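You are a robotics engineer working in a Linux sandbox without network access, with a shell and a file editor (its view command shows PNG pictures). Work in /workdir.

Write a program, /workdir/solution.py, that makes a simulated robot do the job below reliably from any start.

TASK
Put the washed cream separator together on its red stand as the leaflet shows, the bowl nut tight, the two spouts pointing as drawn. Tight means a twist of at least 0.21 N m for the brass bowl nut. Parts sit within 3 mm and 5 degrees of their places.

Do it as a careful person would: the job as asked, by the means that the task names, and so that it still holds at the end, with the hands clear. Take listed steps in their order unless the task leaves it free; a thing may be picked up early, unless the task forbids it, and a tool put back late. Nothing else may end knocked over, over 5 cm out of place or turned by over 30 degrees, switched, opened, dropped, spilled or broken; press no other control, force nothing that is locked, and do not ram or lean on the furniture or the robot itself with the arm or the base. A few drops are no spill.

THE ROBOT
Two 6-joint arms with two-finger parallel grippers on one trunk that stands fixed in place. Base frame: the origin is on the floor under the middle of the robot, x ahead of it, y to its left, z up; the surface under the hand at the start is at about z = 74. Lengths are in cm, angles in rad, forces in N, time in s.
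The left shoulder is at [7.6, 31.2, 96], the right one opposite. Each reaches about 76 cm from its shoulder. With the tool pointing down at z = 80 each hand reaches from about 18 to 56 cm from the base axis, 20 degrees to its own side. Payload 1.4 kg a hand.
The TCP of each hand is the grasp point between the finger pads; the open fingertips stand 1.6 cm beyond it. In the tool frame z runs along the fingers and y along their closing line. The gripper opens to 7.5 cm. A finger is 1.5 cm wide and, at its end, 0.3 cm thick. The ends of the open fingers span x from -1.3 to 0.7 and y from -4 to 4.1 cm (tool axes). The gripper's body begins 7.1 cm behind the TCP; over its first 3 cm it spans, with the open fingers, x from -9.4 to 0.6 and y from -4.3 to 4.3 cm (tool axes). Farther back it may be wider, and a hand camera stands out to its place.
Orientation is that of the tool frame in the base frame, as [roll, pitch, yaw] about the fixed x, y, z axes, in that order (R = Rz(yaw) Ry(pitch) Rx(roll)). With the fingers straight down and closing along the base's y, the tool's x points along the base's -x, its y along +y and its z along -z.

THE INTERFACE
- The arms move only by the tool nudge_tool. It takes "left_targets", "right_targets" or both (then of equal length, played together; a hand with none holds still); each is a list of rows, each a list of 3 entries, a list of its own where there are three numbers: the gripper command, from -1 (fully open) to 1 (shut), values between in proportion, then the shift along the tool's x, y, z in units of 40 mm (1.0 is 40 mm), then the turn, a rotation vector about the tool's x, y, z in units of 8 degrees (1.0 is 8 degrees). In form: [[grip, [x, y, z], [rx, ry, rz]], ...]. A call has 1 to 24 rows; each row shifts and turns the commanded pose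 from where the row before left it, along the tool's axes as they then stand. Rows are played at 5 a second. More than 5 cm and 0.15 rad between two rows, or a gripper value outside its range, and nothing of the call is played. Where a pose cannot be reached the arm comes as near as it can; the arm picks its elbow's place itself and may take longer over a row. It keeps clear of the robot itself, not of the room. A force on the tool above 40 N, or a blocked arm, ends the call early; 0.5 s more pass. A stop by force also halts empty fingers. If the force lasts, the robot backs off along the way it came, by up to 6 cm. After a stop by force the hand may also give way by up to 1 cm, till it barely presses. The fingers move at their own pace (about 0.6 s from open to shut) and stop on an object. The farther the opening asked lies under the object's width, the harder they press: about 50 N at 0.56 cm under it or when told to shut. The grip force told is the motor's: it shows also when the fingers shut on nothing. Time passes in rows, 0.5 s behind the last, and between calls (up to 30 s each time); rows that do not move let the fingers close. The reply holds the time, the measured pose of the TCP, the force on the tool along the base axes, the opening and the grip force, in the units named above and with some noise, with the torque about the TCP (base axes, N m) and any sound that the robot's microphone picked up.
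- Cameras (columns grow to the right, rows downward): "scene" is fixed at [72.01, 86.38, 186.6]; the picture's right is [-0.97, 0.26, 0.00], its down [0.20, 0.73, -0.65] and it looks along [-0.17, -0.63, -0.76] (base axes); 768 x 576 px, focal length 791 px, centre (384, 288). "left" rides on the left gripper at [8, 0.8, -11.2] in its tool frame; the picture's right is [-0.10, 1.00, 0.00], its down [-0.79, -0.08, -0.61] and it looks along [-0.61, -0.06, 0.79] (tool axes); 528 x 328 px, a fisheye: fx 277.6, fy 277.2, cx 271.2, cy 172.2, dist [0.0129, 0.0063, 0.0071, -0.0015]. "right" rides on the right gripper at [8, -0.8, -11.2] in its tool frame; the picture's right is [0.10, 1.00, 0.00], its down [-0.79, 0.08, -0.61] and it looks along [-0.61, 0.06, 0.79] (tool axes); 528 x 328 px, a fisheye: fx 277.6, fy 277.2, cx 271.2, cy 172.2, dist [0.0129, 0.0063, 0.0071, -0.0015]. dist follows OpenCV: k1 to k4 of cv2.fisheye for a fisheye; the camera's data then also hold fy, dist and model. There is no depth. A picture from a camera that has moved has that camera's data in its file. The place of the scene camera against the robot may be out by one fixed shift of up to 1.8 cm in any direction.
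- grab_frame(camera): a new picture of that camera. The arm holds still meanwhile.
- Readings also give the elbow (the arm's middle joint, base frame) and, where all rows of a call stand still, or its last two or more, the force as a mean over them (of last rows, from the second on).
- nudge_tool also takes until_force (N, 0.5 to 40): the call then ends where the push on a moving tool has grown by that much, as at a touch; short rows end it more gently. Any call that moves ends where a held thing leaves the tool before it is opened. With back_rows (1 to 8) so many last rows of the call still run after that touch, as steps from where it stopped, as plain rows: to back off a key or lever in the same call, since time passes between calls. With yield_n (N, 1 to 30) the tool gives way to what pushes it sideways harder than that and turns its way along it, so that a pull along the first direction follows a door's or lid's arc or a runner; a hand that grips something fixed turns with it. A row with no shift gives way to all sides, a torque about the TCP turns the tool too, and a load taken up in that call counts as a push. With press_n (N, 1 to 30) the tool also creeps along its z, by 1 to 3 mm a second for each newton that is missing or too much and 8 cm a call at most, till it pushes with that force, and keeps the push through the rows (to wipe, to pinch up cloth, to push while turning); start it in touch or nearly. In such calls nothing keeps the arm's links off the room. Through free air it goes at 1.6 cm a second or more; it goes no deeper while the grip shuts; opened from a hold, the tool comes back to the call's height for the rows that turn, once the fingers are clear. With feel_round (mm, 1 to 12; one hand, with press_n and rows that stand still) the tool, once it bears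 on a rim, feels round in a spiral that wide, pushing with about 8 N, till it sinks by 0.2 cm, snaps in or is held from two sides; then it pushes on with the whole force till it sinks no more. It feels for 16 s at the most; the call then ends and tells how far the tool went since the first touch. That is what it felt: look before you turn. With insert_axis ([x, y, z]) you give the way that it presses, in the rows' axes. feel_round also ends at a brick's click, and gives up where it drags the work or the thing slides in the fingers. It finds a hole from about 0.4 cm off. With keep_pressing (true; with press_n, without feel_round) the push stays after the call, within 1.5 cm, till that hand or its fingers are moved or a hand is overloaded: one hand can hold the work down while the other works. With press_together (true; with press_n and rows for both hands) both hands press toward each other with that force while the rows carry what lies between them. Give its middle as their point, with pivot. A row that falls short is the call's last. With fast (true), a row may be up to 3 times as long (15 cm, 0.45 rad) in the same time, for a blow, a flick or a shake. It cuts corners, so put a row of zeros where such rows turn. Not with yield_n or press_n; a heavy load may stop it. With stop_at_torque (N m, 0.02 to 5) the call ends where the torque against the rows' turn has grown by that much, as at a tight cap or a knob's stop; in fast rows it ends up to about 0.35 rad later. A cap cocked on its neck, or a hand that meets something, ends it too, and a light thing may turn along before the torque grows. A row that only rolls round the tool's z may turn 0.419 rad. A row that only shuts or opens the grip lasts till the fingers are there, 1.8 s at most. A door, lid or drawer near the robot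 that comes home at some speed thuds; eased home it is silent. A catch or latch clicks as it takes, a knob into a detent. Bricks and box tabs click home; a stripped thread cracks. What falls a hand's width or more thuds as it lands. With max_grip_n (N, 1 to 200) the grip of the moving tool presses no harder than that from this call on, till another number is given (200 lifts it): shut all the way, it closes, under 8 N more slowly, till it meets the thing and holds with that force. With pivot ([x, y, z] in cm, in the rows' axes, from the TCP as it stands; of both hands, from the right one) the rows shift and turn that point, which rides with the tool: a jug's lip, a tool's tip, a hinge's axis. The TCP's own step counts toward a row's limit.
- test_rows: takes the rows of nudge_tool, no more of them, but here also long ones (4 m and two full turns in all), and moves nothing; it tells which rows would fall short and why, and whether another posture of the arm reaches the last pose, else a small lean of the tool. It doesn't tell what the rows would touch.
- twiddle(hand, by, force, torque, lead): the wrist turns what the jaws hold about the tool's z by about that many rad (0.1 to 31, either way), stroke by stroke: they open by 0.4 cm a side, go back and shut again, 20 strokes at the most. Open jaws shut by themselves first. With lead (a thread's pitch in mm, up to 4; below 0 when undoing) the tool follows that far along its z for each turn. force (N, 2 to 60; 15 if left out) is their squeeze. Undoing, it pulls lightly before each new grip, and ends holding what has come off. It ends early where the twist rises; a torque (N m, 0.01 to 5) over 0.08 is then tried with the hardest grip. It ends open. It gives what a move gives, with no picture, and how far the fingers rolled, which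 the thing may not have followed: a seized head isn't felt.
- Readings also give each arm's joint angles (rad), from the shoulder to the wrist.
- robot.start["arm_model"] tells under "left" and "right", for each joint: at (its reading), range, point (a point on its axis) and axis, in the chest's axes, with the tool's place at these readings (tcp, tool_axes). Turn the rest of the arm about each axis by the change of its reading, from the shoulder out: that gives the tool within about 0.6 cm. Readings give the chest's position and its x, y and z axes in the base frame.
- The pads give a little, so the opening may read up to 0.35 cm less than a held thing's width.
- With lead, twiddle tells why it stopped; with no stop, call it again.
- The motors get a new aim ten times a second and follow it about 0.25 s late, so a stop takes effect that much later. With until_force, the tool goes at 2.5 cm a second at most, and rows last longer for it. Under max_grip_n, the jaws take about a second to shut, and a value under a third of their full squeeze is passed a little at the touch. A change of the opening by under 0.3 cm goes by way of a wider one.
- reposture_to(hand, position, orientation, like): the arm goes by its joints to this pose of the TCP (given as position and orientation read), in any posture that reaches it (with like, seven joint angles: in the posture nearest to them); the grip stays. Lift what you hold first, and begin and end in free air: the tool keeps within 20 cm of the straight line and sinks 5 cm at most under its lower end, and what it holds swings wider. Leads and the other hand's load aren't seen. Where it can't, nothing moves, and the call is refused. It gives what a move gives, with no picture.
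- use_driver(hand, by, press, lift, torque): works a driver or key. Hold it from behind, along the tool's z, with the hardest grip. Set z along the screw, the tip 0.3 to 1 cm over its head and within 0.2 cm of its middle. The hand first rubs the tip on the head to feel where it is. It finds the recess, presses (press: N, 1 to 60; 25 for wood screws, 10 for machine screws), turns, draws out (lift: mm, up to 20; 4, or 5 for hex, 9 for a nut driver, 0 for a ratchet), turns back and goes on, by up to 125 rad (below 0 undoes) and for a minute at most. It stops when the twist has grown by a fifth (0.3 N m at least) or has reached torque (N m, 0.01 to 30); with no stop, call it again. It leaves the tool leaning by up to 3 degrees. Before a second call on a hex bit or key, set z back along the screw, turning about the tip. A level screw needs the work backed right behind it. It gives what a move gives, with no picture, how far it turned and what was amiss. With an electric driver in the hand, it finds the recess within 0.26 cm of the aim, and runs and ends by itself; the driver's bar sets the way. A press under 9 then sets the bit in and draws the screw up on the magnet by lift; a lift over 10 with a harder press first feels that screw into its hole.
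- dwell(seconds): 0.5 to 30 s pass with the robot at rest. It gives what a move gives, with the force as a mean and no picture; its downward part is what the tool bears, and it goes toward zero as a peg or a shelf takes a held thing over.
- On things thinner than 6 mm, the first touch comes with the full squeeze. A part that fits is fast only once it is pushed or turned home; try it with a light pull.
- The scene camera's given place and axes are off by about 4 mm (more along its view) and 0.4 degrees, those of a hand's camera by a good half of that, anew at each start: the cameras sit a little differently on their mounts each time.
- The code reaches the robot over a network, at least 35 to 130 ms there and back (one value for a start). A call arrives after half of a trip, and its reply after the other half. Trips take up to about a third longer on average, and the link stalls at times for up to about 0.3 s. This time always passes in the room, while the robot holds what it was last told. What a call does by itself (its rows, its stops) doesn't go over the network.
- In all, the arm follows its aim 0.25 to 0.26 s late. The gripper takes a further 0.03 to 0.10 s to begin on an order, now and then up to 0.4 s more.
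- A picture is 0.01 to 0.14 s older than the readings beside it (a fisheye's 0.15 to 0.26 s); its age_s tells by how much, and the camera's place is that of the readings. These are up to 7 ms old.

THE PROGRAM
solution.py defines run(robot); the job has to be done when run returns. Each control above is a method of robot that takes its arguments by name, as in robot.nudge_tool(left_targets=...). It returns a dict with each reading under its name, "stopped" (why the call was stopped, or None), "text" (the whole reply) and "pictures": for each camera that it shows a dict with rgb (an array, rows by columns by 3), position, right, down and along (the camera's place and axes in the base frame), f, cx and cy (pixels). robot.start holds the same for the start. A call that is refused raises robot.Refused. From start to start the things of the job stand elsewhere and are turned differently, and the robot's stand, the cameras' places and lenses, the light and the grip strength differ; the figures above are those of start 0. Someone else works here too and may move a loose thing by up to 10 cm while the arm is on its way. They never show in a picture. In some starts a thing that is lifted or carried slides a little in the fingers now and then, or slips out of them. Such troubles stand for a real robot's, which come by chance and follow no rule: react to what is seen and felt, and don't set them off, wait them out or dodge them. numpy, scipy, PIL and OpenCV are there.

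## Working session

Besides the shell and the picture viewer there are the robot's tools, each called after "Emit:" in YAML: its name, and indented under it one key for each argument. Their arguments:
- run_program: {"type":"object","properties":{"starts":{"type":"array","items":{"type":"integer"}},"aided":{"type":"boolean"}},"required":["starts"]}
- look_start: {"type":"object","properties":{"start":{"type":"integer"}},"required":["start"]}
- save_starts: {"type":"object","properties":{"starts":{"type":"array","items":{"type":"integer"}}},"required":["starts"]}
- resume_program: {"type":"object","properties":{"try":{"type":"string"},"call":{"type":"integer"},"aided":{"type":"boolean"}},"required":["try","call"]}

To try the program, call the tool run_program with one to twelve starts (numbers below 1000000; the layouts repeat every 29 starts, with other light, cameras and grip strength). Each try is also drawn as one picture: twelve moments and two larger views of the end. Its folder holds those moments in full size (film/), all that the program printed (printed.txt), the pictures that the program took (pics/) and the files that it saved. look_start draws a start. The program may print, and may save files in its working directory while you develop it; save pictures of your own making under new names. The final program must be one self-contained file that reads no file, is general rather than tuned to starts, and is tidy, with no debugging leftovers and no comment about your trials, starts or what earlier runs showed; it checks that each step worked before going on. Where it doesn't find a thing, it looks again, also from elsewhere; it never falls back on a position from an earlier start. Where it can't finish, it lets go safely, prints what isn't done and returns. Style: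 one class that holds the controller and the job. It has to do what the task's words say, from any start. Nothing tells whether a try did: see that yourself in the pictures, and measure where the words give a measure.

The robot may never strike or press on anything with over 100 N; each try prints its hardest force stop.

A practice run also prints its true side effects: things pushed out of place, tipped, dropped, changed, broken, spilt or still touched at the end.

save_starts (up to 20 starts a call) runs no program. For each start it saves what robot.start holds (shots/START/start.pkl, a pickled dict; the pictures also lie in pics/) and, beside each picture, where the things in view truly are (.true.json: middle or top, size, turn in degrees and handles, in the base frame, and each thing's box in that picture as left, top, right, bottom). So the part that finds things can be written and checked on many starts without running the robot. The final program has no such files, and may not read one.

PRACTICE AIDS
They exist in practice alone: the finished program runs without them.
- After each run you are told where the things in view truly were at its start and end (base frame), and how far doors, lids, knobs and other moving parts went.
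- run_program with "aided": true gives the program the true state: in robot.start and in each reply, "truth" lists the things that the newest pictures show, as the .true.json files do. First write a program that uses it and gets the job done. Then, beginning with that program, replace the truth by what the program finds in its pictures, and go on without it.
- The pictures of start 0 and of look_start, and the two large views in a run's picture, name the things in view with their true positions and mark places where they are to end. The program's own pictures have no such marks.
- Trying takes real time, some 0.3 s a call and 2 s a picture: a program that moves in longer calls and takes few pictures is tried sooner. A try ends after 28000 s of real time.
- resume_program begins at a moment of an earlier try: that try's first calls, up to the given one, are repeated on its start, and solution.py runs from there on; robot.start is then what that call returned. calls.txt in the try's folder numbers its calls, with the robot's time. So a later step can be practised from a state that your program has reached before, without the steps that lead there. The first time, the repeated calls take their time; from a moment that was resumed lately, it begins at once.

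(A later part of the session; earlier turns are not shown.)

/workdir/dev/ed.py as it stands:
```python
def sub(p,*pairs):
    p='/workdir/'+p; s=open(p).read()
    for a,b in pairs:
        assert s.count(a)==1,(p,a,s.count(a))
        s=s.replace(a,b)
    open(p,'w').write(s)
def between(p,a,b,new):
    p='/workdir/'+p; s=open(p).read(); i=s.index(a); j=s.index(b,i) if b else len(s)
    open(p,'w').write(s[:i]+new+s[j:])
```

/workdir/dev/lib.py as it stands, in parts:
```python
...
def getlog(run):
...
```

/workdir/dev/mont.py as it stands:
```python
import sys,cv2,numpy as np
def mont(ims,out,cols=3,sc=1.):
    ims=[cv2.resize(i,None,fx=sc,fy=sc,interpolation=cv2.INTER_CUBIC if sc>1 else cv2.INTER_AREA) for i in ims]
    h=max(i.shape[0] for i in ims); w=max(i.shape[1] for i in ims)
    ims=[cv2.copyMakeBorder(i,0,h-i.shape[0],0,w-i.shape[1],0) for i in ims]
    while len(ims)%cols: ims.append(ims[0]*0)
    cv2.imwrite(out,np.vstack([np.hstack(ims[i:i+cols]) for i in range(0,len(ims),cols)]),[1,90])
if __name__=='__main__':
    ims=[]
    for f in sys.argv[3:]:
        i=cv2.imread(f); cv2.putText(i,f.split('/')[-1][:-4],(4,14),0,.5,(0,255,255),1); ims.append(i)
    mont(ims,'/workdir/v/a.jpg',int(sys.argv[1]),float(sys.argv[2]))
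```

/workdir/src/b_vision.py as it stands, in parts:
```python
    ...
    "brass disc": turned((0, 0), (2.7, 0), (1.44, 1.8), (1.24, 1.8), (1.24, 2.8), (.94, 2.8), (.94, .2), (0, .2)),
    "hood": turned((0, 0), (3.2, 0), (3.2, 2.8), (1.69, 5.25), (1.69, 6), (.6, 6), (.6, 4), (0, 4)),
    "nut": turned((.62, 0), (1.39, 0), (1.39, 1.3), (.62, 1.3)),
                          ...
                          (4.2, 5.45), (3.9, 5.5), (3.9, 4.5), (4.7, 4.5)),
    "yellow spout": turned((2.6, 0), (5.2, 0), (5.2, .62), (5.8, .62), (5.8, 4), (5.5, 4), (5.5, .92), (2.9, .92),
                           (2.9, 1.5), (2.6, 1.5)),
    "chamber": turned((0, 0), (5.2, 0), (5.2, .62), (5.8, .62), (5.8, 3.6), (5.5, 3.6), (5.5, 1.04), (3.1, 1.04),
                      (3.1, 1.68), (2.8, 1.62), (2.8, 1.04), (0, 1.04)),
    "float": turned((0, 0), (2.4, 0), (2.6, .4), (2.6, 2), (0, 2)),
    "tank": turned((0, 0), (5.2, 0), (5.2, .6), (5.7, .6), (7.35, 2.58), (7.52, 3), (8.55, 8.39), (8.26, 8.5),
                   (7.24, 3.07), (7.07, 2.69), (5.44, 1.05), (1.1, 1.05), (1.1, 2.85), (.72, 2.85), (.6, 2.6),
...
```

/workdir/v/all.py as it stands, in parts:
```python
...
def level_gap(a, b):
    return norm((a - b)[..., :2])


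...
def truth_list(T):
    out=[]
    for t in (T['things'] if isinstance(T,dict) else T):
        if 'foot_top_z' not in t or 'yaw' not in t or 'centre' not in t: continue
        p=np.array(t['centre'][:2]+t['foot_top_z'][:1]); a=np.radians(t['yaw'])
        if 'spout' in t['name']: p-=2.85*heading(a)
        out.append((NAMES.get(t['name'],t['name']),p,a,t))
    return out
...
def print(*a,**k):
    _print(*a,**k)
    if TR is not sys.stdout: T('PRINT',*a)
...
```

View /workdir/v/a.jpg

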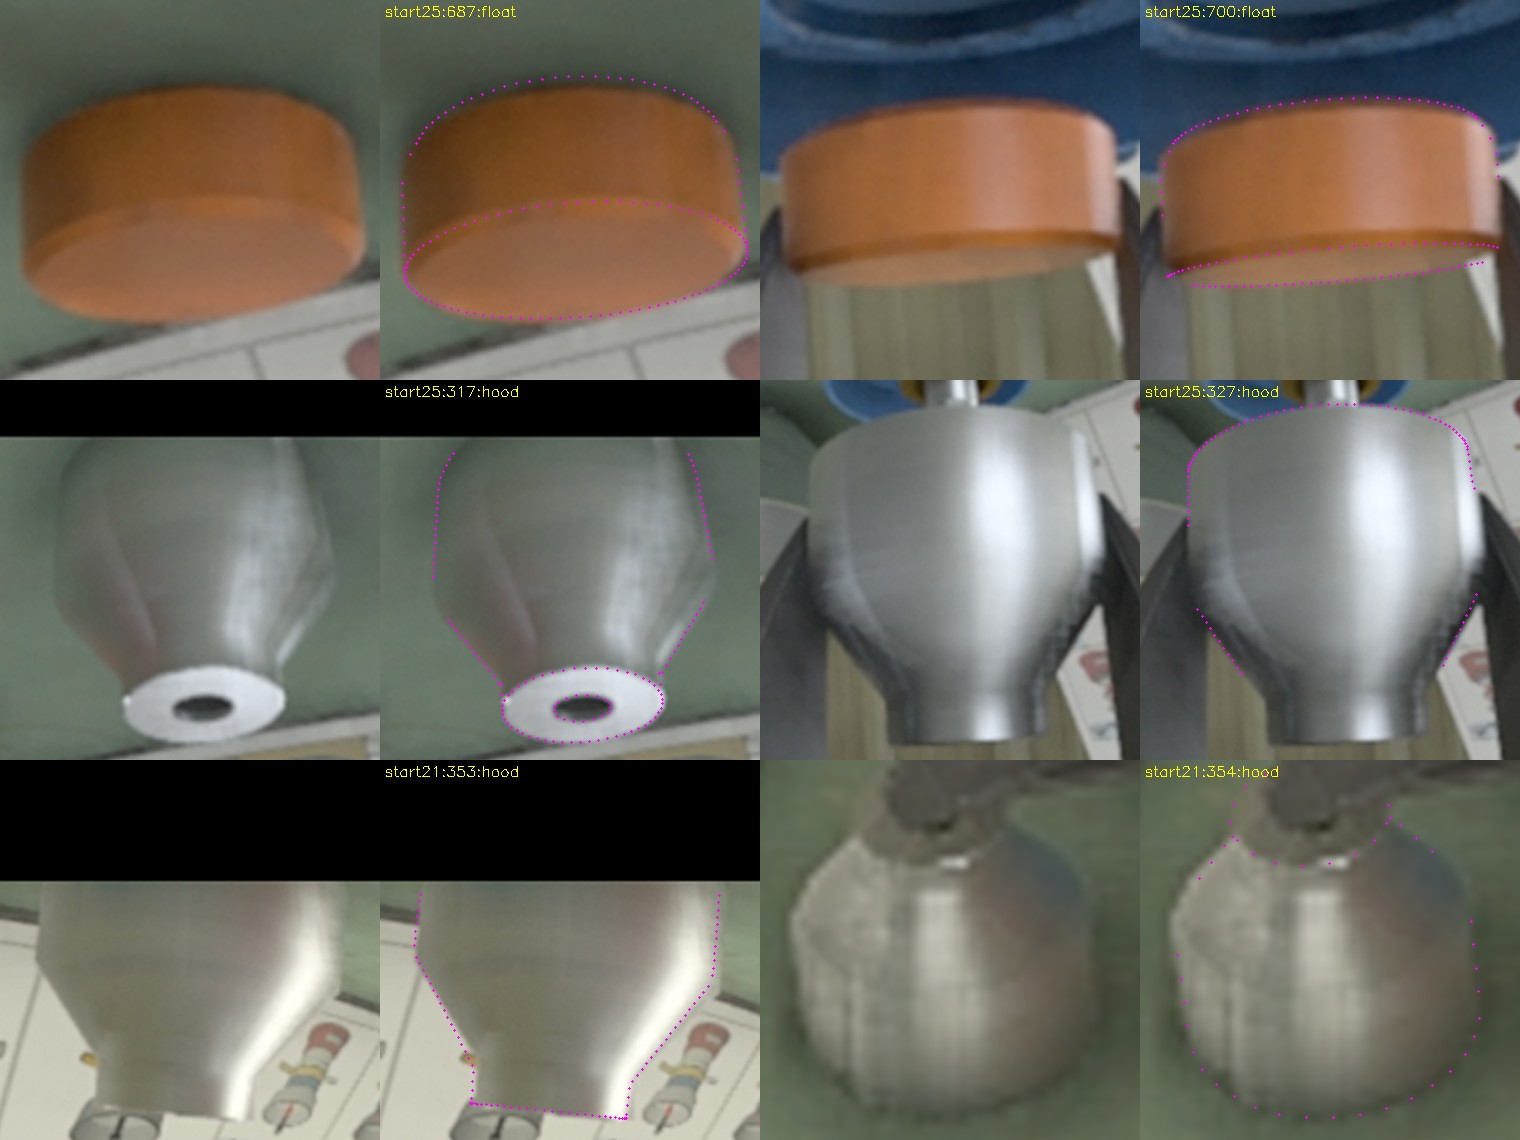

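```bash
cd /workdir/dev; python - <<'E'
from ed import *
sub('src/b_vision.py',("(2.4, 0), (2.6, .4), (2.6, 2), (0, 2)","(2.4, 0), (2.6, .2), (2.6, 1.8), (2.4, 2), (0, 2)"),
("(5.8, 3.6), (5.5, 3.6), (5.5, 1.04), (3.1, 1.04),\n                      (3.1, 1.68), (2.8, 1.62), (2.8, 1.04), (0, 1.04)","(5.8, 3.58), (5.46, 3.58), (5.46, 1.02), (3.1, 1.02),\n                      (3.1, 1.68), (2.78, 1.58), (2.76, 1.02), (0, 1.02)"),
("(5.8, 4), (5.5, 4), (5.5, .92)","(5.79, 4), (5.46, 4), (5.48, .9)"),
("(3.2, 2.8), (1.69, 5.25)","(3.2, 2.86), (1.69, 5.22)"),
("(8.55, 8.39), (8.26, 8.5)","(8.54, 8.36), (8.25, 8.47)"),
)
E
(OPENBLAS_NUM_THREADS=1 python bundle.py ../v/b1.pkl 026_start25 026_start3 026_start12 025_start0 025_start12 > ../v/b1.txt 2>&1 &) ; (OPENBLAS_NUM_THREADS=1 python bundle.py ../v/b2.pkl 026_start21 025_start35 025_start6 024_start18 024_start26 024_start5 > ../v/b2.txt 2>&1 &) ; grep -n "STEP ring" -A75 ../runs/026_start25/trace.txt | cut -c1-210 | sed -n 14,76p
```

```text
101-PRINT Trying again: the ring has slipped out of the fingers.
102-63   r open F(0 -1 -0) Tz0.01/-0.02 w7.46 g0.0 
103-64   r recover (33.1 -0.6 100.1) miss (0.01 0.05 0.11) (-0.0 0.1 0.1) F(1 3 -1) Tz0.01/-0.01 w7.46 g0.1 
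104-    route risk 0.09 legs 2 top 100 1.5s
105-66   r travel (17.0 -53.6 100.0) miss (0.35 0.06 -0.07) (0.1 0.1 0.4) F(0 3 -2) Tz0.02/0.02 w7.46 g0.1 
106-67 LOOK scene ok 16 lost [] None - ring(48.26 -2.06 82.59) TRUE(-17.26 2.06 -7.19) tilt0
107-    route risk 0.09 legs 2 top 100 0.9s
108-69   l travel (31.2 2.9 95.7) miss (0.18 -0.18 0.18) (-0.6 -0.2 -0.2) F(-3 2 -2) Tz0.02/0.0 w7.53 g0.0 
109-70 LOOK left ok 7 lost [] None - ring(48.23 -2.01 82.59) TRUE(-17.23 2.01 -7.19) tilt0
110-PLAN ring right cost 0.06 tilt 45 askew -0 floor 0.1 (-0.8 -0.0 1.5) 1.1s
111-    route risk 0.08 legs 2 top 100 1.9s
112-71   l travel (17.0 53.6 100.0) miss (0.01 -0.11 -0.12) (-0.5 -0.1 0.2) F(-0 -0 -1) Tz-0.01/0.0 w7.53 g0.0 
113-    route risk 0.34 legs 2 top 100 3.1s
114-73   r travel (30.7 -0.4 79.4) miss (0.19 0.23 0.06) (0.2 -0.6 0.4) F(-1 -2 3) Tz-0.01/0.01 w7.46 g0.1 
115-74 LOOK right ok 9 lost [] True 0.54 ring(31.17 0.13 75.41) TRUE(-0.17 -0.13 -0.01) tilt0
116-75   r pick (30.7 -0.5 77.8) miss (-0.08 -0.05 -0.01) (-0.0 -0.1 0.2) F(-0 -0 3) Tz-0.06/-0.02 w7.46 g0.0 
117-76   r pick (30.7 -0.5 76.9) miss (0.02 -0.05 -0.04) (-0.1 -0.1 0.1) F(2 1 -2) Tz0.04/0.02 w7.46 g0.0 
118-77   r shut F(0 -1 -0) Tz-0.02/0.01 w6.48 g12.8 
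119-78   r pick (30.7 -0.3 79.5) miss (-0.01 0.01 0.08) (-0.0 0.0 0.1) F(-0 0 -2) Tz0.02/0.06 w6.48 g13.7 
120-79 LOOK right ok 7 lost [] True 0.56 ring(31.17 0.05 77.82) lean0.1 TRUE(-0.17 -0.05 -0.02) tilt0
121-    route risk 0.15 legs 3 top 97 1.1s
122-80   r travel (47.8 -2.3 94.2) miss (0.15 0.21 0.05) (0.1 -0.2 -0.1) F(-3 -1 0) Tz0.01/0.0 w6.48 g13.1 
123-81 LOOK right ok 11 lost [] True 0.68 ring(47.92 -2.17 92.50) lean0.2 TRUE(-0.12 0.07 -0.10) tilt0
124-82   r lower (47.9 -2.3 92.6) miss (0.06 0.02 -0.15) (-0.0 -0.2 0.1) F(0 0 2) Tz0.02/0.01 w6.48 g12.5 
125-83 LOOK right ok 11 lost [] True 0.67 ring(48.14 -2.01 91.22) lean0.1 TRUE(-0.04 0.11 -0.12) tilt0
126-84   r settle (47.9 -2.3 92.5) miss (-0.01 0.03 0.08) (0.0 -0.2 0.1) F(-2 0 1) Tz0.0/0.02 w6.48 g12.1 
127-85   r lower (47.9 -2.3 85.0) miss (-0.03 -0.11 -0.10) (-0.0 0.2 0.0) F(-0 -0 2) Tz0.01/0.02 w6.48 g13.0 
128-86   r settle (47.9 -2.3 84.9) miss (0.02 -0.04 0.06) (0.1 0.1 0.0) F(-1 -1 2) Tz-0.01/0.0 w6.48 g13.3 
129-87   r lower (47.9 -2.3 84.5) miss (0.02 0.05 0.06) (0.2 -0.1 0.1) F(-2 -1 1) Tz0.01/0.0 w6.48 g13.2 
130-88   r lower (47.9 -2.3 84.1) miss (0.01 -0.04 -0.12) (-0.1 0.1 0.0) F(-1 -1 6) Tz0.0/0.01 w6.48 g12.3 
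131-90   r lower (47.9 -2.3 84.1) miss (-0.00 -0.05 -0.16) (-0.2 0.1 -0.0) F(0 1 4) Tz-0.01/-0.01 w6.48 g13.5 
132-91 LOOK right ok 9 lost [] True 0.58 ring(48.20 -2.03 82.76) lean2.3 TRUE(0.00 0.13 -0.26) tilt2
133-LOWER ring True (0, 0)
134-92   r open F(-3 -1 0) Tz-0.01/0.02 w7.5 g0.0 
135-93 LOOK right ok 9 lost [] True 0.51 ring(48.26 -1.95 82.67) TRUE(-0.06 0.05 -0.17) tilt2
136-MISFIT ring 1.42 (0.01 0.12 0.13) lean (4.3) ring(48.26 -1.95 82.67) TRUE(-0.06 0.05 -0.17) tilt2
137-94   r shut F(-3 -1 0) Tz0.03/-0.03 w6.44 g7.4 
138-95   r put (47.9 -2.3 94.1) miss (0.08 0.09 0.17) (0.1 -0.1 0.1) F(-0 2 -1) Tz-0.02/-0.01 w6.44 g7.7 
139-    route risk 0.00 legs 2 top 94 0.8s
140-96   r travel (47.8 -2.3 94.1) miss (0.19 0.10 0.18) (0.1 -0.7 0.1) F(4 3 1) Tz0.0/0.0 w6.44 g7.4 
141-97 LOOK right ok 11 lost [] True 0.69 ring(47.78 -2.26 92.34) lean1.7 TRUE(-0.08 0.06 -0.24) tilt1
142-98   r lower (48.0 -2.2 92.7) miss (-0.03 -0.04 -0.38) (-0.3 0.6 0.1) F(-3 -2 -1) Tz0.01/-0.01 w6.44 g8.1 
143-99 LOOK right ok 11 lost [] True 0.70 ring(48.23 -1.98 91.54) lean0.8 TRUE(-0.03 -0.02 -0.04) tilt1
144-100   r settle (48.1 -2.2 92.5) miss (-0.07 0.07 0.07) (-0.0 -0.0 0.1) F(-4 -2 0) Tz0.01/-0.01 w6.44 g7.4 
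145-101   r settle (48.1 -2.2 92.5) miss (-0.05 0.04 0.06) (-0.0 -0.0 0.0) F(-2 -2 -2) Tz0.0/-0.01 w6.44 g7.6 
146-102   r lower (48.1 -2.2 85.1) miss (0.17 0.02 -0.07) (0.3 -0.4 -0.0) F(0 -0 1) Tz0.05/0.0 w6.44 g7.5 
147-103   r settle (48.1 -2.2 84.9) miss (0.04 0.06 -0.04) (0.1 -0.0 0.1) F(-1 -1 2) Tz-0.03/0.02 w6.44 g7.5 
148-104   r settle (48.1 -2.2 84.9) miss (0.06 0.02 0.14) (0.2 -0.2 0.0) F(-4 -2 -1) Tz0.0/0.0 w6.44 g7.4 
149-105   r settle (48.1 -2.2 84.9) miss (-0.11 0.02 0.02) (-0.1 0.1 -0.0) F(0 -0 0) Tz0.0/0.01 w6.44 g7.1 
150-106   r settle (48.1 -2.2 84.9) miss (0.03 0.02 0.12) (-0.0 -0.0 -0.2) F(3 2 -1) Tz0.01/0.0 w6.44 g7.9 
151-107   r lower (48.1 -2.2 84.6) miss (-0.03 -0.03 -0.25) (-0.1 0.2 -0.1) F(0 1 1) Tz-0.05/0.05 w6.44 g7.5 
152-108   r lower (48.1 -2.2 84.2) miss (-0.07 -0.08 -0.15) (-0.3 0.4 -0.2) F(-2 -1 5) Tz-0.02/0.0 w6.44 g7.9 
153-110   r lower (48.1 -2.2 84.2) miss (-0.06 -0.19 -0.15) (-0.2 0.6 -0.1) F(2 -0 3) Tz0.01/-0.01 w6.44 g7.3 
154-111 LOOK right ok 9 lost [] True 0.58 ring(48.20 -1.96 82.77) lean2.5 TRUE(-0.00 0.06 -0.27) tilt3
155-LOWER ring True (0, 0)
156-112   r open F(0 -1 1) Tz-0.02/-0.03 w7.52 g0.1 
157-113 LOOK right ok 9 lost [] True 0.57 ring(48.21 -1.99 82.77) TRUE(-0.01 0.09 -0.27) tilt3
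158-MISFIT ring 0.89 (-0.04 0.08 0.24) lean (2.7) ring(48.21 -1.99 82.77) TRUE(-0.01 0.09 -0.27) tilt3
159-114   r withdraw (48.1 -2.1 93.6) miss (-0.13 -0.08 0.19) (-0.1 0.1 -0.1) F(1 -0 -2) Tz-0.02/0.04 w7.52 g0.0 
160-CK 1 114
161-STEP holder t 407
162-PLAN holder right cost 0.00 tilt 30 askew -1 floor 2.1 (-0.5 -0.0 3.7) 2.2s
163-    route risk 0.00 legs 2 top 93 1.1s
```

```bash
cd /workdir/dev; cat > rg.py <<'E'
from lib import *
for run in sys.argv[2:]:
    L=getlog(run); last=None; print(run)
    for i,(n,k,r,s) in enumerate(L):
        if n!='grab_frame': continue
        T=truth_list(r.get('truth',[])); b=[x for x in T if x[0]=='base']; g=[x for x in T if x[0]==sys.argv[1] and b and level_gap(x[1],b[0][1])<2 and x[1][2]<b[0][1][2]+2]
        if g:
            t=g[0][3]; o=(np.round(np.array(t['centre'])-b[0][1],1).tolist(),t['foot_top_z'],t['size'],t['tilt'],'base',b[0][3]['tilt'],b[0][1][2])
            if o!=last: print('  ',i,*o)
            last=o
E
python rg.py ring 026_start25 026_start3 026_start12 024_start18 024_start26 024_start5 024_start6 025_start35 025_start6 2>&1 | head -90
```

```text
026_start25
   91 [0.2, 0.1, 1.2] [82.5, 83.4] [6.6, 6.6, 0.5] 2 base 0 81.8
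   111 [0.2, 0.1, 1.2] [82.5, 83.5] [6.6, 6.6, 0.5] 3 base 0 81.8
   133 [0.1, 0.1, 1.2] [82.6, 83.4] [6.6, 6.6, 0.5] 2 base 0 81.8
   135 [0.1, 0.1, 1.0] [82.6, 83.1] [6.6, 6.6, 0.5] 0 base 0 81.8
   155 [0.0, 0.1, 1.1] [82.6, 83.1] [6.6, 6.6, 0.5] 0 base 0 81.8
   157 [0.1, 0.0, 1.0] [82.6, 83.1] [6.6, 6.6, 0.5] 0 base 0 81.8
   336 [0.1, 0.0, 1.1] [82.6, 83.1] [6.6, 6.6, 0.5] 0 base 0 81.8
   355 [0.0, 0.0, 1.1] [82.6, 83.1] [6.6, 6.6, 0.5] 0 base 0 81.8
   357 [0.1, 0.0, 1.0] [82.6, 83.1] [6.6, 6.6, 0.5] 0 base 0 81.8
   372 [0.1, 0.1, 1.1] [82.6, 83.1] [6.6, 6.6, 0.5] 0 base 0 81.8
   380 [0.1, 0.0, 1.0] [82.6, 83.1] [6.6, 6.6, 0.5] 0 base 0 81.8
   386 [0.0, -0.1, 1.1] [82.6, 83.1] [6.6, 6.6, 0.5] 1 base 1 81.8
   393 [0.0, 0.0, 1.1] [82.6, 83.1] [6.6, 6.6, 0.5] 0 base 0 81.8
   405 [0.0, 0.0, 1.1] [82.6, 83.2] [6.6, 6.6, 0.5] 1 base 1 81.8
   411 [0.0, 0.0, 1.1] [82.6, 83.1] [6.6, 6.6, 0.5] 0 base 0 81.8
   417 [0.1, 0.0, 1.1] [82.6, 83.1] [6.6, 6.6, 0.5] 0 base 0 81.8
   429 [0.0, 0.0, 1.1] [82.6, 83.1] [6.6, 6.6, 0.5] 0 base 0 81.8
   435 [0.0, 0.1, 1.1] [82.6, 83.1] [6.6, 6.6, 0.5] 0 base 0 81.8
   441 [0.1, 0.1, 1.1] [82.6, 83.1] [6.6, 6.6, 0.5] 0 base 0 81.8
   447 [0.0, 0.0, 1.1] [82.6, 83.1] [6.6, 6.6, 0.5] 0 base 0 81.8
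   453 [0.1, 0.0, 1.1] [82.6, 83.1] [6.6, 6.6, 0.5] 0 base 0 81.8
   465 [0.0, 0.0, 1.1] [82.6, 83.1] [6.6, 6.6, 0.5] 0 base 0 81.8
   477 [0.0, 0.1, 1.1] [82.6, 83.1] [6.6, 6.6, 0.5] 0 base 0 81.8
   483 [0.0, 0.0, 1.1] [82.6, 83.1] [6.6, 6.6, 0.5] 0 base 0 81.8
   489 [0.0, 0.0, 1.1] [82.6, 83.1] [6.6, 6.6, 0.5] 1 base 1 81.8
   495 [0.0, 0.0, 1.1] [82.6, 83.1] [6.6, 6.6, 0.5] 0 base 0 81.8
   501 [0.1, 0.1, 1.1] [82.6, 83.1] [6.6, 6.6, 0.5] 0 base 0 81.8
   508 [0.1, 0.0, 1.0] [82.6, 83.1] [6.6, 6.6, 0.5] 0 base 0 81.8
   521 [0.1, 0.0, 1.1] [82.6, 83.1] [6.6, 6.6, 0.5] 0 base 0 81.8
   540 [0.1, 0.0, 1.0] [82.6, 83.1] [6.6, 6.6, 0.5] 0 base 0 81.8
   547 [0.1, 0.0, 1.1] [82.6, 83.1] [6.6, 6.6, 0.5] 0 base 0 81.8
   554 [0.1, 0.0, 1.0] [82.6, 83.1] [6.6, 6.6, 0.5] 0 base 0 81.8
   560 [0.0, 0.0, 1.1] [82.6, 83.1] [6.6, 6.6, 0.5] 0 base 0 81.8
   572 [0.0, -0.1, 1.2] [82.5, 83.2] [6.6, 6.6, 0.5] 2 base 2 81.7
   578 [0.1, 0.0, 1.2] [82.5, 83.2] [6.6, 6.6, 0.5] 1 base 1 81.7
   588 [0.0, 0.0, 1.0] [82.6, 83.1] [6.6, 6.6, 0.5] 0 base 0 81.8
026_start3
   70 [0.2, -0.2, 1.3] [82.7, 83.5] [6.6, 6.6, 0.5] 2 base 0 81.8
   72 [0.1, -0.2, 1.2] [82.5, 83.5] [6.6, 6.6, 0.5] 3 base 0 81.8
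   86 [0.0, -0.1, 1.1] [82.6, 83.2] [6.6, 6.6, 0.5] 0 base 0 81.8
   88 [0.0, -0.1, 1.0] [82.6, 83.1] [6.6, 6.6, 0.5] 0 base 0 81.8
   109 [0.1, -0.1, 1.1] [82.6, 83.2] [6.6, 6.6, 0.5] 1 base 1 81.8
   111 [0.0, 0.0, 1.0] [82.6, 83.1] [6.6, 6.6, 0.5] 0 base 0 81.8
   152 [0.2, -0.1, 2.3] [83.0, 85.1] [6.6, 6.6, 0.5] 10 base 0 81.8
   154 [0.2, -0.1, 1.2] [82.5, 83.5] [6.6, 6.6, 0.5] 3 base 0 81.8
   161 [0.0, -0.1, 1.0] [82.6, 83.1] [6.6, 6.6, 0.5] 0 base 0 81.8
   327 [0.1, 0.0, 1.2] [82.6, 83.2] [6.6, 6.6, 0.5] 1 base 1 81.7
   329 [0.0, -0.1, 1.1] [82.6, 83.1] [6.6, 6.6, 0.5] 0 base 0 81.8
   349 [0.0, -0.1, 1.0] [82.6, 83.1] [6.6, 6.6, 0.5] 0 base 0 81.8
   361 [0.1, 0.0, 1.1] [82.6, 83.1] [6.6, 6.6, 0.5] 0 base 0 81.8
   374 [0.0, -0.1, 1.2] [82.5, 83.2] [6.6, 6.6, 0.5] 1 base 1 81.7
   380 [0.0, -0.2, 1.2] [82.5, 83.3] [6.6, 6.6, 0.5] 2 base 2 81.7
   392 [0.0, -0.2, 1.3] [82.5, 83.4] [6.6, 6.6, 0.5] 3 base 3 81.6
   405 [0.0, -0.2, 1.2] [82.5, 83.4] [6.6, 6.6, 0.5] 3 base 3 81.7
   410 [0.0, -0.2, 1.3] [82.5, 83.4] [6.6, 6.6, 0.5] 3 base 3 81.6
   431 [0.0, -0.2, 1.3] [82.4, 83.4] [6.6, 6.6, 0.5] 3 base 3 81.6
   436 [0.0, -0.4, 1.5] [82.4, 83.6] [6.6, 6.6, 0.5] 5 base 5 81.5
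   442 [-0.1, -0.4, 1.6] [82.3, 83.7] [6.6, 6.6, 0.5] 6 base 6 81.4
   448 [-0.1, -1.0, 2.5] [81.8, 84.7] [6.6, 6.6, 0.5] 17 base 17 80.8
   459 [0.0, -0.1, 1.0] [82.6, 83.1] [6.6, 6.6, 0.5] 0 base 0 81.8
   469 [0.0, -0.1, 1.2] [82.6, 83.2] [6.6, 6.6, 0.5] 1 base 1 81.7
   477 [0.0, -0.3, 1.5] [82.4, 83.5] [6.6, 6.6, 0.5] 4 base 4 81.5
   483 [0.0, -0.4, 1.5] [82.4, 83.6] [6.6, 6.6, 0.5] 5 base 5 81.5
   489 [-0.1, -0.3, 1.5] [82.4, 83.5] [6.6, 6.6, 0.5] 5 base 5 81.5
   496 [-0.1, -0.3, 1.4] [82.4, 83.5] [6.6, 6.6, 0.5] 4 base 4 81.6
   509 [-0.1, -0.4, 1.5] [82.3, 83.6] [6.6, 6.6, 0.5] 5 base 5 81.5
   515 [-0.1, -0.4, 1.6] [82.3, 83.7] [6.6, 6.6, 0.5] 6 base 6 81.4
   521 [-0.1, -0.4, 1.6] [82.2, 83.8] [6.6, 6.6, 0.5] 7 base 7 81.4
   532 [0.0, -0.1, 1.0] [82.6, 83.1] [6.6, 6.6, 0.5] 0 base 0 81.8
   541 [0.0, 0.0, 1.0] [82.6, 83.1] [6.6, 6.6, 0.5] 0 base 0 81.8
   549 [-0.1, -0.5, 1.8] [82.2, 84.0] [6.6, 6.6, 0.5] 8 base 8 81.3
   563 [0.0, 0.0, 1.0] [82.6, 83.1] [6.6, 6.6, 0.5] 0 base 0 81.8
026_start12
   69 [0.4, -0.2, 1.3] [82.5, 83.7] [6.6, 6.6, 0.5] 4 base 0 81.8
   71 [0.4, -0.3, 1.3] [82.5, 83.7] [6.6, 6.6, 0.5] 5 base 0 81.8
   74 [0.6, -0.3, 1.3] [82.3, 83.8] [6.6, 6.6, 0.5] 6 base 0 81.8
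   80 [0.6, -0.3, 1.3] [75.9, 77.4] [6.6, 6.6, 0.5] 6 base 0 75.4
   120 [0.5, -0.3, 1.3] [75.9, 77.4] [6.6, 6.6, 0.5] 6 base 0 75.4
   123 [0.6, -0.4, 1.3] [75.9, 77.4] [6.6, 6.6, 0.5] 6 base 0 75.4
   147 [0.6, -0.3, 1.3] [75.9, 77.4] [6.6, 6.6, 0.5] 6 base 0 75.4
024_start18
   62 [0.2, -0.1, 1.2] [82.5, 83.5] [6.6, 6.6, 0.5] 3 base 0 81.8
   79 [0.1, -0.1, 1.3] [82.7, 83.2] [6.6, 6.6, 0.5] 0 base 1 81.7
   81 [0.1, 0.0, 1.0] [82.6, 83.1] [6.6, 6.6, 0.5] 0 base 0 81.8
   99 [0.2, 0.1, 1.1] [82.5, 83.2] [6.6, 6.6, 0.5] 1 base 1 81.8
   101 [0.1, 0.0, 1.1] [82.6, 83.1] [6.6, 6.6, 0.5] 0 base 0 81.8
   120 [-0.2, 0.1, 1.5] [82.4, 83.5] [6.6, 6.6, 0.5] 5 base 5 81.5
   123 [0.1, 0.0, 1.0] [82.6, 83.1] [6.6, 6.6, 0.5] 0 base 0 81.8
   129 [0.1, 0.0, 1.2] [82.5, 83.3] [6.6, 6.6, 0.5] 2 base 2 81.7
```

```bash
cd /workdir/dev; grep -h "TURNPLAN" ../runs/02[3-6]*/trace.txt; grep "TURNPLAN" -A62 ../runs/026_start3/trace.txt | cut -c1-230 | head -90
```

```text
TURNPLAN cost 1.9 turner right tilt 0 from 10 by 120 | hold tilt 78 askew 3 back 0.7 0.9s
TURNPLAN cost 2.5 turner left tilt 63 from 3 by 70 | hold tilt 78 askew 52 back 0.7 2.2s
TURNPLAN cost 3.1 turner right tilt 78 from 54 by 60 | hold tilt 78 askew -68 back 0.7 1.2s
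TURNPLAN cost 16.3 turner right tilt 0 from 14 by 120 | hold tilt 78 askew 2 back 2.5 1.3s
TURNPLAN cost 2.1 turner right tilt 0 from -1 by 100 | hold tilt 78 askew 3 back 0.4 0.7s
TURNPLAN cost 2.7 turner left tilt 58 from 2 by 70 | hold tilt 78 askew 62 back 0.4 2.0s
TURNPLAN cost 3.2 turner right tilt 78 from 54 by 60 | hold tilt 78 askew -67 back 0.4 1.3s
TURNPLAN cost 3.2 turner right tilt 78 from 53 by 60 | hold tilt 78 askew -68 back 0.4 0.8s
TURNPLAN cost 3.2 turner right tilt 78 from 53 by 60 | hold tilt 78 askew -67 back 0.4 0.7s
TURNPLAN cost 12.6 turner right tilt 72 from 58 by 60 | hold tilt 75 askew -62 back 1.1 2.8s
TURNPLAN cost 12.6 turner right tilt 72 from 58 by 60 | hold tilt 75 askew -62 back 1.1 5.9s
TURNPLAN cost 13.1 turner right tilt 48 from 38 by 60 | hold tilt 78 askew 8 back 1.1 4.6s
TURNPLAN cost 3.2 turner right tilt 78 from 54 by 60 | hold tilt 78 askew -68 back 0.4 1.8s
TURNPLAN cost 3.2 turner right tilt 78 from 53 by 60 | hold tilt 78 askew -68 back 0.4 2.2s
TURNPLAN cost 2.9 turner left tilt 63 from -5 by 60 | hold tilt 75 askew 62 back 0.4 1.6s
TURNPLAN cost 2.4 turner right tilt 52 from 66 by 70 | hold tilt 78 askew -63 back 0.4 2.0s
TURNPLAN cost 2.8 turner right tilt 68 from 65 by 70 | hold tilt 78 askew -61 back 0.4 2.8s
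TURNPLAN cost 2.8 turner right tilt 68 from 65 by 70 | hold tilt 78 askew -60 back 0.4 1.3s
TURNPLAN cost 2.7 turner right tilt 68 from 65 by 70 | hold tilt 78 askew -70 back 0.4 1.4s
TURNPLAN cost 2.8 turner right tilt 68 from 65 by 70 | hold tilt 78 askew -61 back 0.4 2.8s
    route risk 0.56 legs 3 top 97 3.1s
351   l travel (53.2 9.7 84.1) miss (-0.06 -0.07 -0.21) (-0.3 0.0 -0.2) F(-1 0 2) Tz0.04/-0.01 w7.47 g0.0 
352 LOOK left ok 8 lost [] True 0.59 nut(53.16 3.36 90.10) base(53.1 3.0 81.8) t0 y-44.0
353   l steady_bowl (53.1 7.2 83.6) miss (0.22 0.03 -0.06) (0.6 0.4 0.2) F(2 1 1) Tz-0.03/0.0 w7.47 g0.0 
354 LOOK left ok 7 lost ['white spout0.10'] None - nut(53.18 3.41 90.11) base(53.1 3.0 81.8) t0 y-44.0
355   l settle (53.1 7.2 83.5) miss (-0.08 0.01 -0.03) (0.2 0.0 0.1) F(-6 -0 2) Tz-0.01/0.0 w7.47 g0.0 
356   l steady_bowl (53.1 3.8 82.8) miss (0.05 0.01 0.03) (-0.0 -0.0 0.4) F(2 1 -0) Tz-0.07/-0.01 w7.47 g0.0 
357   l shut F(-1 -0 -0) Tz-0.01/0.02 w6.73 g50.4 
    route risk 0.74 legs 2 top 100 4.8s
360   r travel (53.3 2.7 94.6) miss (-0.04 -0.03 -0.31) (-0.7 0.5 -0.1) F(-8 -2 -2) Tz0.04/-0.02 w4.38 g0.1 
361 LOOK right ok 3 lost ['tank0.07'] True 0.71 nut(53.09 3.12 90.16) base(53.0 2.9 81.8) t0 y-44.0
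362   r screw (53.2 2.4 91.7) miss (0.17 -0.02 0.06) (0.4 -0.9 0.1) F(2 1 1) Tz0.01/-0.01 w4.38 g0.1 
363   r settle (53.2 2.4 91.7) miss (-0.08 -0.00 0.10) (0.3 -0.0 0.1) F(3 0 2) Tz-0.03/0.01 w4.38 g0.1 
364   r shut F(6 2 2) Tz-0.04/-0.02 w2.83 g51.2 
365   r screw (52.5 2.9 91.5) miss (-0.09 -0.08 -0.05) (-0.2 0.5 -0.7) F(0 -0 -1) Tz0.07/0.03 w2.83 g51.4 
366   r open F(2 1 -2) Tz0.02/0.01 w4.42 g0.1 
367   r screw (53.2 2.6 91.6) miss (-0.08 -0.02 -0.15) (0.1 0.2 0.4) F(-8 -1 -0) Tz-0.04/-0.01 w4.42 g0.2 
368 LOOK right ok 3 lost ['tank0.06'] True 0.45 nut(53.13 2.81 90.10) base(53.0 2.9 81.8) t0 y-44.0
369   r settle (53.3 2.1 91.6) miss (-0.04 0.05 0.06) (0.0 -0.2 -0.0) F(-9 -1 0) Tz-0.03/0.02 w4.42 g0.0 
370   r shut F(10 2 3) Tz-0.08/0.04 w2.85 g51.2 
371   r screw (52.4 2.8 91.4) miss (0.16 -0.08 -0.16) (0.4 0.3 -0.5) F(-5 -4 3) Tz0.07/-0.06 w2.85 g51.1 
372   r open F(0 -1 2) Tz0.04/0.06 w4.45 g0.1 
373   r screw (53.1 2.5 91.6) miss (-0.08 0.00 -0.09) (0.0 0.2 0.3) F(-9 -1 -1) Tz-0.04/0.05 w4.45 g0.1 
374 LOOK right ok 3 lost ['tank0.04'] True 0.48 nut(53.20 2.89 90.06) base(53.1 3.0 81.7) t1 y-44.0
375   r settle (53.3 2.2 91.5) miss (0.03 0.03 0.08) (0.0 -0.2 0.1) F(3 1 2) Tz-0.04/0.01 w4.45 g0.1 
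376   r shut F(-9 -2 0) Tz0.01/0.06 w2.91 g50.8 
377   r screw (52.4 2.8 91.3) miss (0.08 -0.06 -0.14) (0.8 0.4 -1.2) F(-4 -2 5) Tz0.1/-0.05 w2.91 g51.1 
378   r open F(0 -0 1) Tz0.05/0.1 w4.4 g0.0 
379   r screw (53.1 2.4 91.5) miss (-0.17 -0.01 -0.22) (0.1 0.2 0.4) F(-2 1 2) Tz-0.03/0.05 w4.4 g0.1 
380 LOOK right ok 3 lost ['tank0.09'] True 0.58 nut(53.18 2.99 90.02) base(53.1 3.1 81.7) t2 y-45.0
381   r settle (53.3 2.3 91.5) miss (0.01 0.02 0.02) (-0.1 -0.1 -0.3) F(-9 -2 -1) Tz-0.04/0.02 w4.4 g0.1 
382   r shut F(8 1 0) Tz0.06/0.01 w2.9 g50.8 
383   r screw (52.4 2.7 91.3) miss (0.23 0.05 0.04) (1.1 -0.1 -1.4) F(-1 -1 0) Tz0.14/-0.11 w2.86 g51.1 
384   r open F(1 1 1) Tz0.05/0.09 w4.41 g0.0 
385   r screw (53.1 2.4 91.5) miss (-0.10 0.04 -0.13) (0.1 0.5 0.1) F(-8 -1 -0) Tz-0.04/0.07 w4.41 g0.1 
386 LOOK right ok 3 lost ['tank0.07'] True 0.51 nut(53.17 2.91 89.99) base(53.1 3.1 81.7) t2 y-45.0
387   r settle (53.3 2.2 91.5) miss (-0.03 -0.06 -0.04) (0.0 -0.3 0.1) F(-8 -2 0) Tz-0.02/0.0 w4.41 g0.0 
388   r shut F(5 1 1) Tz0.02/-0.02 w2.83 g51.4 
389   r screw (52.4 2.7 91.3) miss (0.16 -0.13 -0.09) (0.7 0.6 -1.2) F(-3 -0 3) Tz0.09/-0.08 w2.82 g50.6 
390   r open F(-2 -1 0) Tz0.06/0.02 w4.43 g0.1 
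391   r screw (53.1 2.4 91.5) miss (-0.20 0.02 -0.24) (-0.0 0.2 0.3) F(0 0 1) Tz-0.08/0.02 w4.43 g0.1 
392 LOOK right ok 3 lost ['tank0.09'] True 0.52 nut(53.20 2.99 89.95) base(53.1 3.1 81.6) t3 y-45.0
393   r settle (53.3 2.3 91.4) miss (0.13 0.00 0.08) (0.0 0.1 0.0) F(-8 -1 0) Tz-0.02/-0.01 w4.43 g0.1 
394   r settle (53.3 2.3 91.4) miss (-0.03 0.01 0.04) (-0.0 -0.0 -0.2) F(-7 -1 -1) Tz-0.02/0.02 w4.43 g0.1 
395   r shut F(-4 -1 1) Tz-0.03/0.02 w2.91 g50.5 
396   r screw (52.4 2.7 91.2) miss (0.10 -0.14 -0.12) (1.2 0.9 -1.6) F(-7 -4 3) Tz0.12/-0.06 w2.9 g50.5 
397   r open F(-4 -2 2) Tz0.06/0.07 w4.36 g0.0 
398   r screw (53.1 2.4 91.4) miss (-0.21 0.01 -0.15) (-0.0 0.4 0.3) F(-8 -1 -2) Tz0.02/0.04 w4.36 g0.1 
399 LOOK right ok 3 lost ['tank0.08'] True 0.53 nut(53.05 3.08 89.93) base(53.1 3.1 81.6) t3 y-45.0
400   r settle (53.2 2.4 91.4) miss (0.05 0.03 0.03) (0.1 -0.2 0.1) F(-2 -1 1) Tz-0.03/0.02 w4.36 g0.1 
401   r shut F(8 1 2) Tz-0.01/-0.01 w2.82 g51.5 
402   r screw (52.4 2.7 91.2) miss (0.26 -0.07 -0.06) (1.2 0.3 -1.4) F(-1 -1 2) Tz0.15/-0.06 w2.86 g51.3 
403   r open F(-1 0 1) Tz0.07/0.06 w4.39 g0.0 
404   r screw (53.1 2.3 91.4) miss (-0.12 0.07 -0.09) (0.1 0.2 0.1) F(1 0 1) Tz-0.02/0.04 w4.39 g0.0 
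405 LOOK right ok 3 lost ['tank0.09'] True 0.51 nut(53.18 2.96 89.90) base(53.1 3.1 81.7) t3 y-45.0
406   r shut F(8 1 1) Tz-0.03/0.01 w2.79 g51.1 
407   r screw (52.4 2.7 91.2) miss (0.18 -0.13 -0.17) (1.2 0.5 -1.6) F(-2 -2 2) Tz0.15/-0.08 w2.81 g50.9 
408   r open F(-1 -1 -0) Tz0.09/0.05 w4.4 g0.1 
409   r screw (53.1 2.4 91.4) miss (-0.22 0.05 -0.11) (-0.1 0.5 0.1) F(-9 -1 -1) Tz-0.04/0.02 w4.4 g0.1 
410 LOOK right ok 3 lost ['tank0.12'] True 0.54 nut(53.16 3.01 89.87) base(53.1 3.1 81.6) t3 y-45.0
411   r shut F(7 2 1) Tz-0.06/0.03 w2.87 g51.6 
412   r screw (52.4 2.7 91.2) miss (0.27 -0.11 -0.03) (1.2 0.0 -1.3) F(-1 -0 1) Tz0.06/-0.04 w2.83 g50.9 
--
TURNPLAN cost 2.8 turner right tilt 68 from 65 by 70 | hold tilt 78 askew -60 back 0.4 1.3s
    route risk 0.48 legs 2 top 84 0.4s
458   l travel (53.0 9.3 84.1) miss (0.00 -0.16 -0.59) (1.4 -0.7 0.6) F(5 0 -2) Tz0.03/0.03 w7.52 g0.1 
459 LOOK left ok 8 lost [] True 0.58 nut(53.16 3.24 89.66) base(53.0 3.0 81.8) t0 y-46.0
460   l steady_bowl (53.1 6.9 83.5) miss (0.11 0.05 -0.35) (0.6 0.3 0.5) F(2 0 -1) Tz-0.01/-0.01 w7.52 g0.2 
461 LOOK left ok 6 lost ['white spout0.08', 'hood0.21'] None - nut(53.16 3.26 89.66) base(53.0 3.0 81.8) t0 y-46.0
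462   l settle (53.1 6.9 83.5) miss (-0.04 -0.01 -0.14) (0.0 0.3 -0.0) F(-3 0 2) Tz-0.03/0.01 w7.52 g0.1 
463   l steady_bowl (53.1 3.5 82.8) miss (0.16 0.01 -0.05) (-0.4 0.2 0.2) F(-6 1 2) Tz-0.04/0.03 w7.52 g0.1 
464   l settle (53.1 3.5 82.8) miss (-0.01 0.00 0.05) (-0.1 0.0 -0.2) F(-4 2 1) Tz0.0/0.01 w7.52 g0.1 
465   l shut F(-6 3 3) Tz0.08/0.04 w6.72 g50.3 
    route risk 0.81 legs 2 top 100 2.5s
468   r travel (53.3 2.6 94.2) miss (-0.05 -0.02 -0.09) (-0.1 0.2 -0.6) F(-10 -1 -1) Tz0.01/-0.04 w4.4 g0.0 
469 LOOK right ok 3 lost ['tank0.04'] True 0.69 nut(52.99 3.05 89.68) base(53.1 3.0 81.7) t1 y-47.0
470   r screw (53.1 2.4 91.2) miss (0.20 0.02 0.42) (0.2 -1.1 0.2) F(8 1 0) Tz0.0/-0.04 w4.4 g0.1 
471   r settle (53.1 2.4 91.2) miss (-0.10 -0.03 -0.18) (-0.1 0.3 0.1) F(-4 -1 -2) Tz0.01/-0.01 w4.4 g0.1 
472   r settle (53.1 2.4 91.2) miss (0.10 0.06 0.15) (0.1 -0.3 0.2) F(9 2 0) Tz-0.02/0.03 w4.4 g0.1 
473   r shut F(-2 -1 1) Tz0.03/0.05 w2.81 g50.6 
474   r screw (52.3 2.6 91.0) miss (0.15 -0.25 -0.32) (0.6 0.9 -1.7) F(-6 -4 8) Tz0.16/-0.06 w2.81 g50.9 
475   r open F(-4 -4 2) Tz0.05/0.06 w4.41 g0.0 
476   r screw (53.0 2.3 91.1) miss (-0.09 0.07 0.20) (0.5 -0.1 -0.1) F(3 1 1) Tz-0.05/0.04 w4.41 g0.1 
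477 LOOK right ok 3 lost ['tank0.04'] True 0.56 nut(53.08 2.96 89.67) base(53.1 3.2 81.5) t4 y-46.0
478   r settle (53.2 2.3 91.2) miss (-0.00 0.04 0.15) (0.2 -0.1 0.0) F(-3 -1 -1) Tz0.0/0.01 w4.41 g0.2 
479   r shut F(-1 -0 1) Tz0.0/0.02 w2.8 g51.3 
480   r screw (52.3 2.6 91.0) miss (0.41 -0.04 -0.00) (1.2 0.1 -1.9) F(-7 -4 0) Tz0.16/-0.07 w2.8 g51.3 
481   r open F(-3 -2 1) Tz0.06/0.03 w4.4 g0.0 
482   r screw (53.0 2.2 91.1) miss (-0.16 0.08 0.06) (0.5 0.1 0.1) F(-8 -2 -1) Tz-0.02/0.02 w4.4 g0.1 
```

```bash
cd /workdir/dev; grep "STEP white" -B42 ../runs/026_start25/trace.txt | cut -c1-260; cat ../v/b1.txt ../v/b2.txt
```

```text
543   r shut F(-7 0 -0) Tz0.0/0.0 w2.79 g59.2 
544   r screw (47.4 -2.3 90.9) miss (0.17 -0.04 -0.02) (-0.1 -0.2 -0.5) F(1 -1 -2) Tz0.08/-0.03 w2.79 g59.2 
545   r open F(0 0 -2) Tz0.09/0.0 w4.41 g0.0 
546   r screw (48.3 -2.7 91.0) miss (0.28 0.25 -0.39) (0.6 0.2 0.4) F(-5 -0 1) Tz-0.04/-0.04 w4.41 g0.1 
547 LOOK right ok 5 lost ['tank0.11'] True 0.49 nut(48.17 -1.91 89.25) base(48.0 -2.1 81.8) t0 y32.0
548   r settle (48.3 -2.7 91.0) miss (0.14 0.05 0.05) (0.2 -0.0 0.1) F(-6 -1 0) Tz-0.02/0.01 w4.41 g0.0 
549   r settle (48.3 -2.7 91.0) miss (-0.12 -0.04 0.02) (-0.1 -0.2 -0.2) F(-4 -1 0) Tz-0.05/-0.05 w4.41 g0.0 
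550   r shut F(-6 -1 -0) Tz0.01/-0.02 w2.86 g59.3 
551   r screw (47.4 -2.3 90.8) miss (0.06 -0.13 -0.09) (-0.1 -0.0 -0.9) F(-2 -1 2) Tz0.07/-0.04 w2.86 g58.7 
552   r open F(-2 -1 1) Tz0.05/0.01 w4.46 g0.1 
553   r screw (48.3 -2.6 91.0) miss (0.35 0.25 -0.42) (0.5 0.1 0.6) F(-6 -1 -1) Tz-0.04/0.0 w4.46 g0.1 
554 LOOK right ok 5 lost ['tank0.09'] True 0.48 nut(48.20 -2.41 89.23) base(48.0 -2.1 81.8) t0 y32.0
555   r settle (48.3 -3.2 91.0) miss (-0.00 -0.02 -0.01) (0.1 0.1 -0.4) F(-7 -1 -0) Tz0.01/0.02 w4.46 g0.1 
556   r shut F(0 1 1) Tz-0.04/0.0 w2.91 g59.1 
557   r screw (47.4 -2.3 90.8) miss (0.31 0.07 -0.06) (0.7 -0.5 -1.2) F(-5 -4 8) Tz0.05/-0.04 w2.91 g58.8 
558   r open F(-2 -2 1) Tz0.08/0.07 w4.35 g0.0 
559   r screw (48.3 -2.6 91.0) miss (0.34 0.31 -0.40) (0.5 0.2 0.2) F(-6 0 0) Tz-0.01/0.0 w4.35 g0.0 
560 LOOK right ok 5 lost ['tank0.09'] True 0.49 nut(48.30 -2.17 89.20) base(48.1 -2.0 81.8) t0 y32.0
561   r settle (48.4 -3.0 91.0) miss (-0.03 -0.02 0.02) (0.1 0.1 -0.1) F(-6 -0 -1) Tz-0.04/-0.02 w4.35 g0.1 
562   r shut F(2 0 3) Tz-0.02/0.0 w2.82 g59.4 
563   r screw (47.5 -2.3 90.8) miss (0.28 0.11 -0.09) (0.4 -0.3 -0.9) F(-8 -5 7) Tz0.1/-0.04 w2.82 g58.8 
564   r open F(-4 -2 1) Tz0.07/0.04 w4.4 g0.1 
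565   r screw (48.3 -2.6 91.0) miss (0.30 0.26 -0.40) (0.5 0.1 0.4) F(0 0 2) Tz-0.04/-0.02 w4.4 g0.1 
566 LOOK right ok 5 lost ['tank0.09'] True 0.51 nut(48.29 -2.19 89.17) base(48.1 -2.0 81.8) t0 y33.0
567   r settle (48.4 -3.0 91.0) miss (0.04 0.04 0.01) (0.3 -0.0 -0.2) F(-2 -0 -0) Tz-0.05/-0.01 w4.4 g0.0 
568   r shut F(7 1 2) Tz0.0/-0.01 w2.84 g58.7 
569   r screw (47.5 -2.3 90.8) miss (0.31 0.22 0.07) (0.4 -0.7 -16.1) F(-2 -0 0) Tz-0.07/0.0 w2.79 g59.1 stopped in row 10 (right hand): the torque grew by the amount asked; the commanded pose is now the measured one
570   r open F(-2 -0 0) Tz-0.04/-0.01 w4.38 g0.1 
571   r screw (48.3 -2.6 91.0) miss (-0.02 -0.01 -0.08) (0.4 0.2 -0.1) F(-5 -1 0) Tz-0.03/-0.04 w4.38 g0.0 
572 LOOK right ok 5 lost ['tank0.09'] True 0.50 nut(48.33 -1.89 89.18) base(48.1 -1.9 81.7) t2 y33.0
573   r settle (48.5 -2.7 91.0) miss (0.01 -0.04 0.04) (0.1 0.1 -0.3) F(-5 -1 -1) Tz-0.05/0.0 w4.38 g0.1 
574   r shut F(-2 -0 0) Tz0.04/-0.07 w2.8 g59.5 
575   r screw (47.5 -2.3 90.8) miss (-0.66 0.40 -0.08) (-0.2 0.5 -59.0) F(-7 -1 -0) Tz-0.13/-0.01 w2.79 g58.8 stopped in row 3 (right hand): the torque grew by the amount asked; the commanded pose is now the measured one
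576   r open F(3 0 1) Tz-0.05/-0.04 w4.41 g0.1 
577   r screw (48.3 -2.6 91.0) miss (0.01 -0.06 -0.16) (-0.2 0.1 -0.1) F(-6 -1 -0) Tz-0.02/-0.06 w4.41 g0.1 
578 LOOK right ok 5 lost ['tank0.13'] True 0.59 nut(48.38 -2.36 89.18) base(48.0 -2.0 81.7) t1 y33.0
579   r open F(-6 -1 -0) Tz-0.01/-0.02 w6.04 g0.1 
580   r tighten (48.3 -2.6 94.1) miss (0.07 0.03 0.13) (-0.1 -0.1 -0.2) F(-2 0 -2) Tz-0.04/0.0 w6.04 g0.1 
    route risk 0.50 legs 2 top 100 2.1s
582   r travel (17.0 -53.6 100.0) miss (-0.18 0.21 0.30) (-0.3 0.2 -0.8) F(1 -2 1) Tz0.05/0.0 w7.54 g0.1 
584   l open F(2 -0 -2) Tz0.01/0.04 w7.5 g0.1 
585   l tighten (49.3 4.3 84.0) miss (-0.21 0.05 -0.53) (0.3 0.9 0.2) F(-5 -1 0) Tz0.02/0.07 w7.5 g0.1 
STEP white spout t 1851
```

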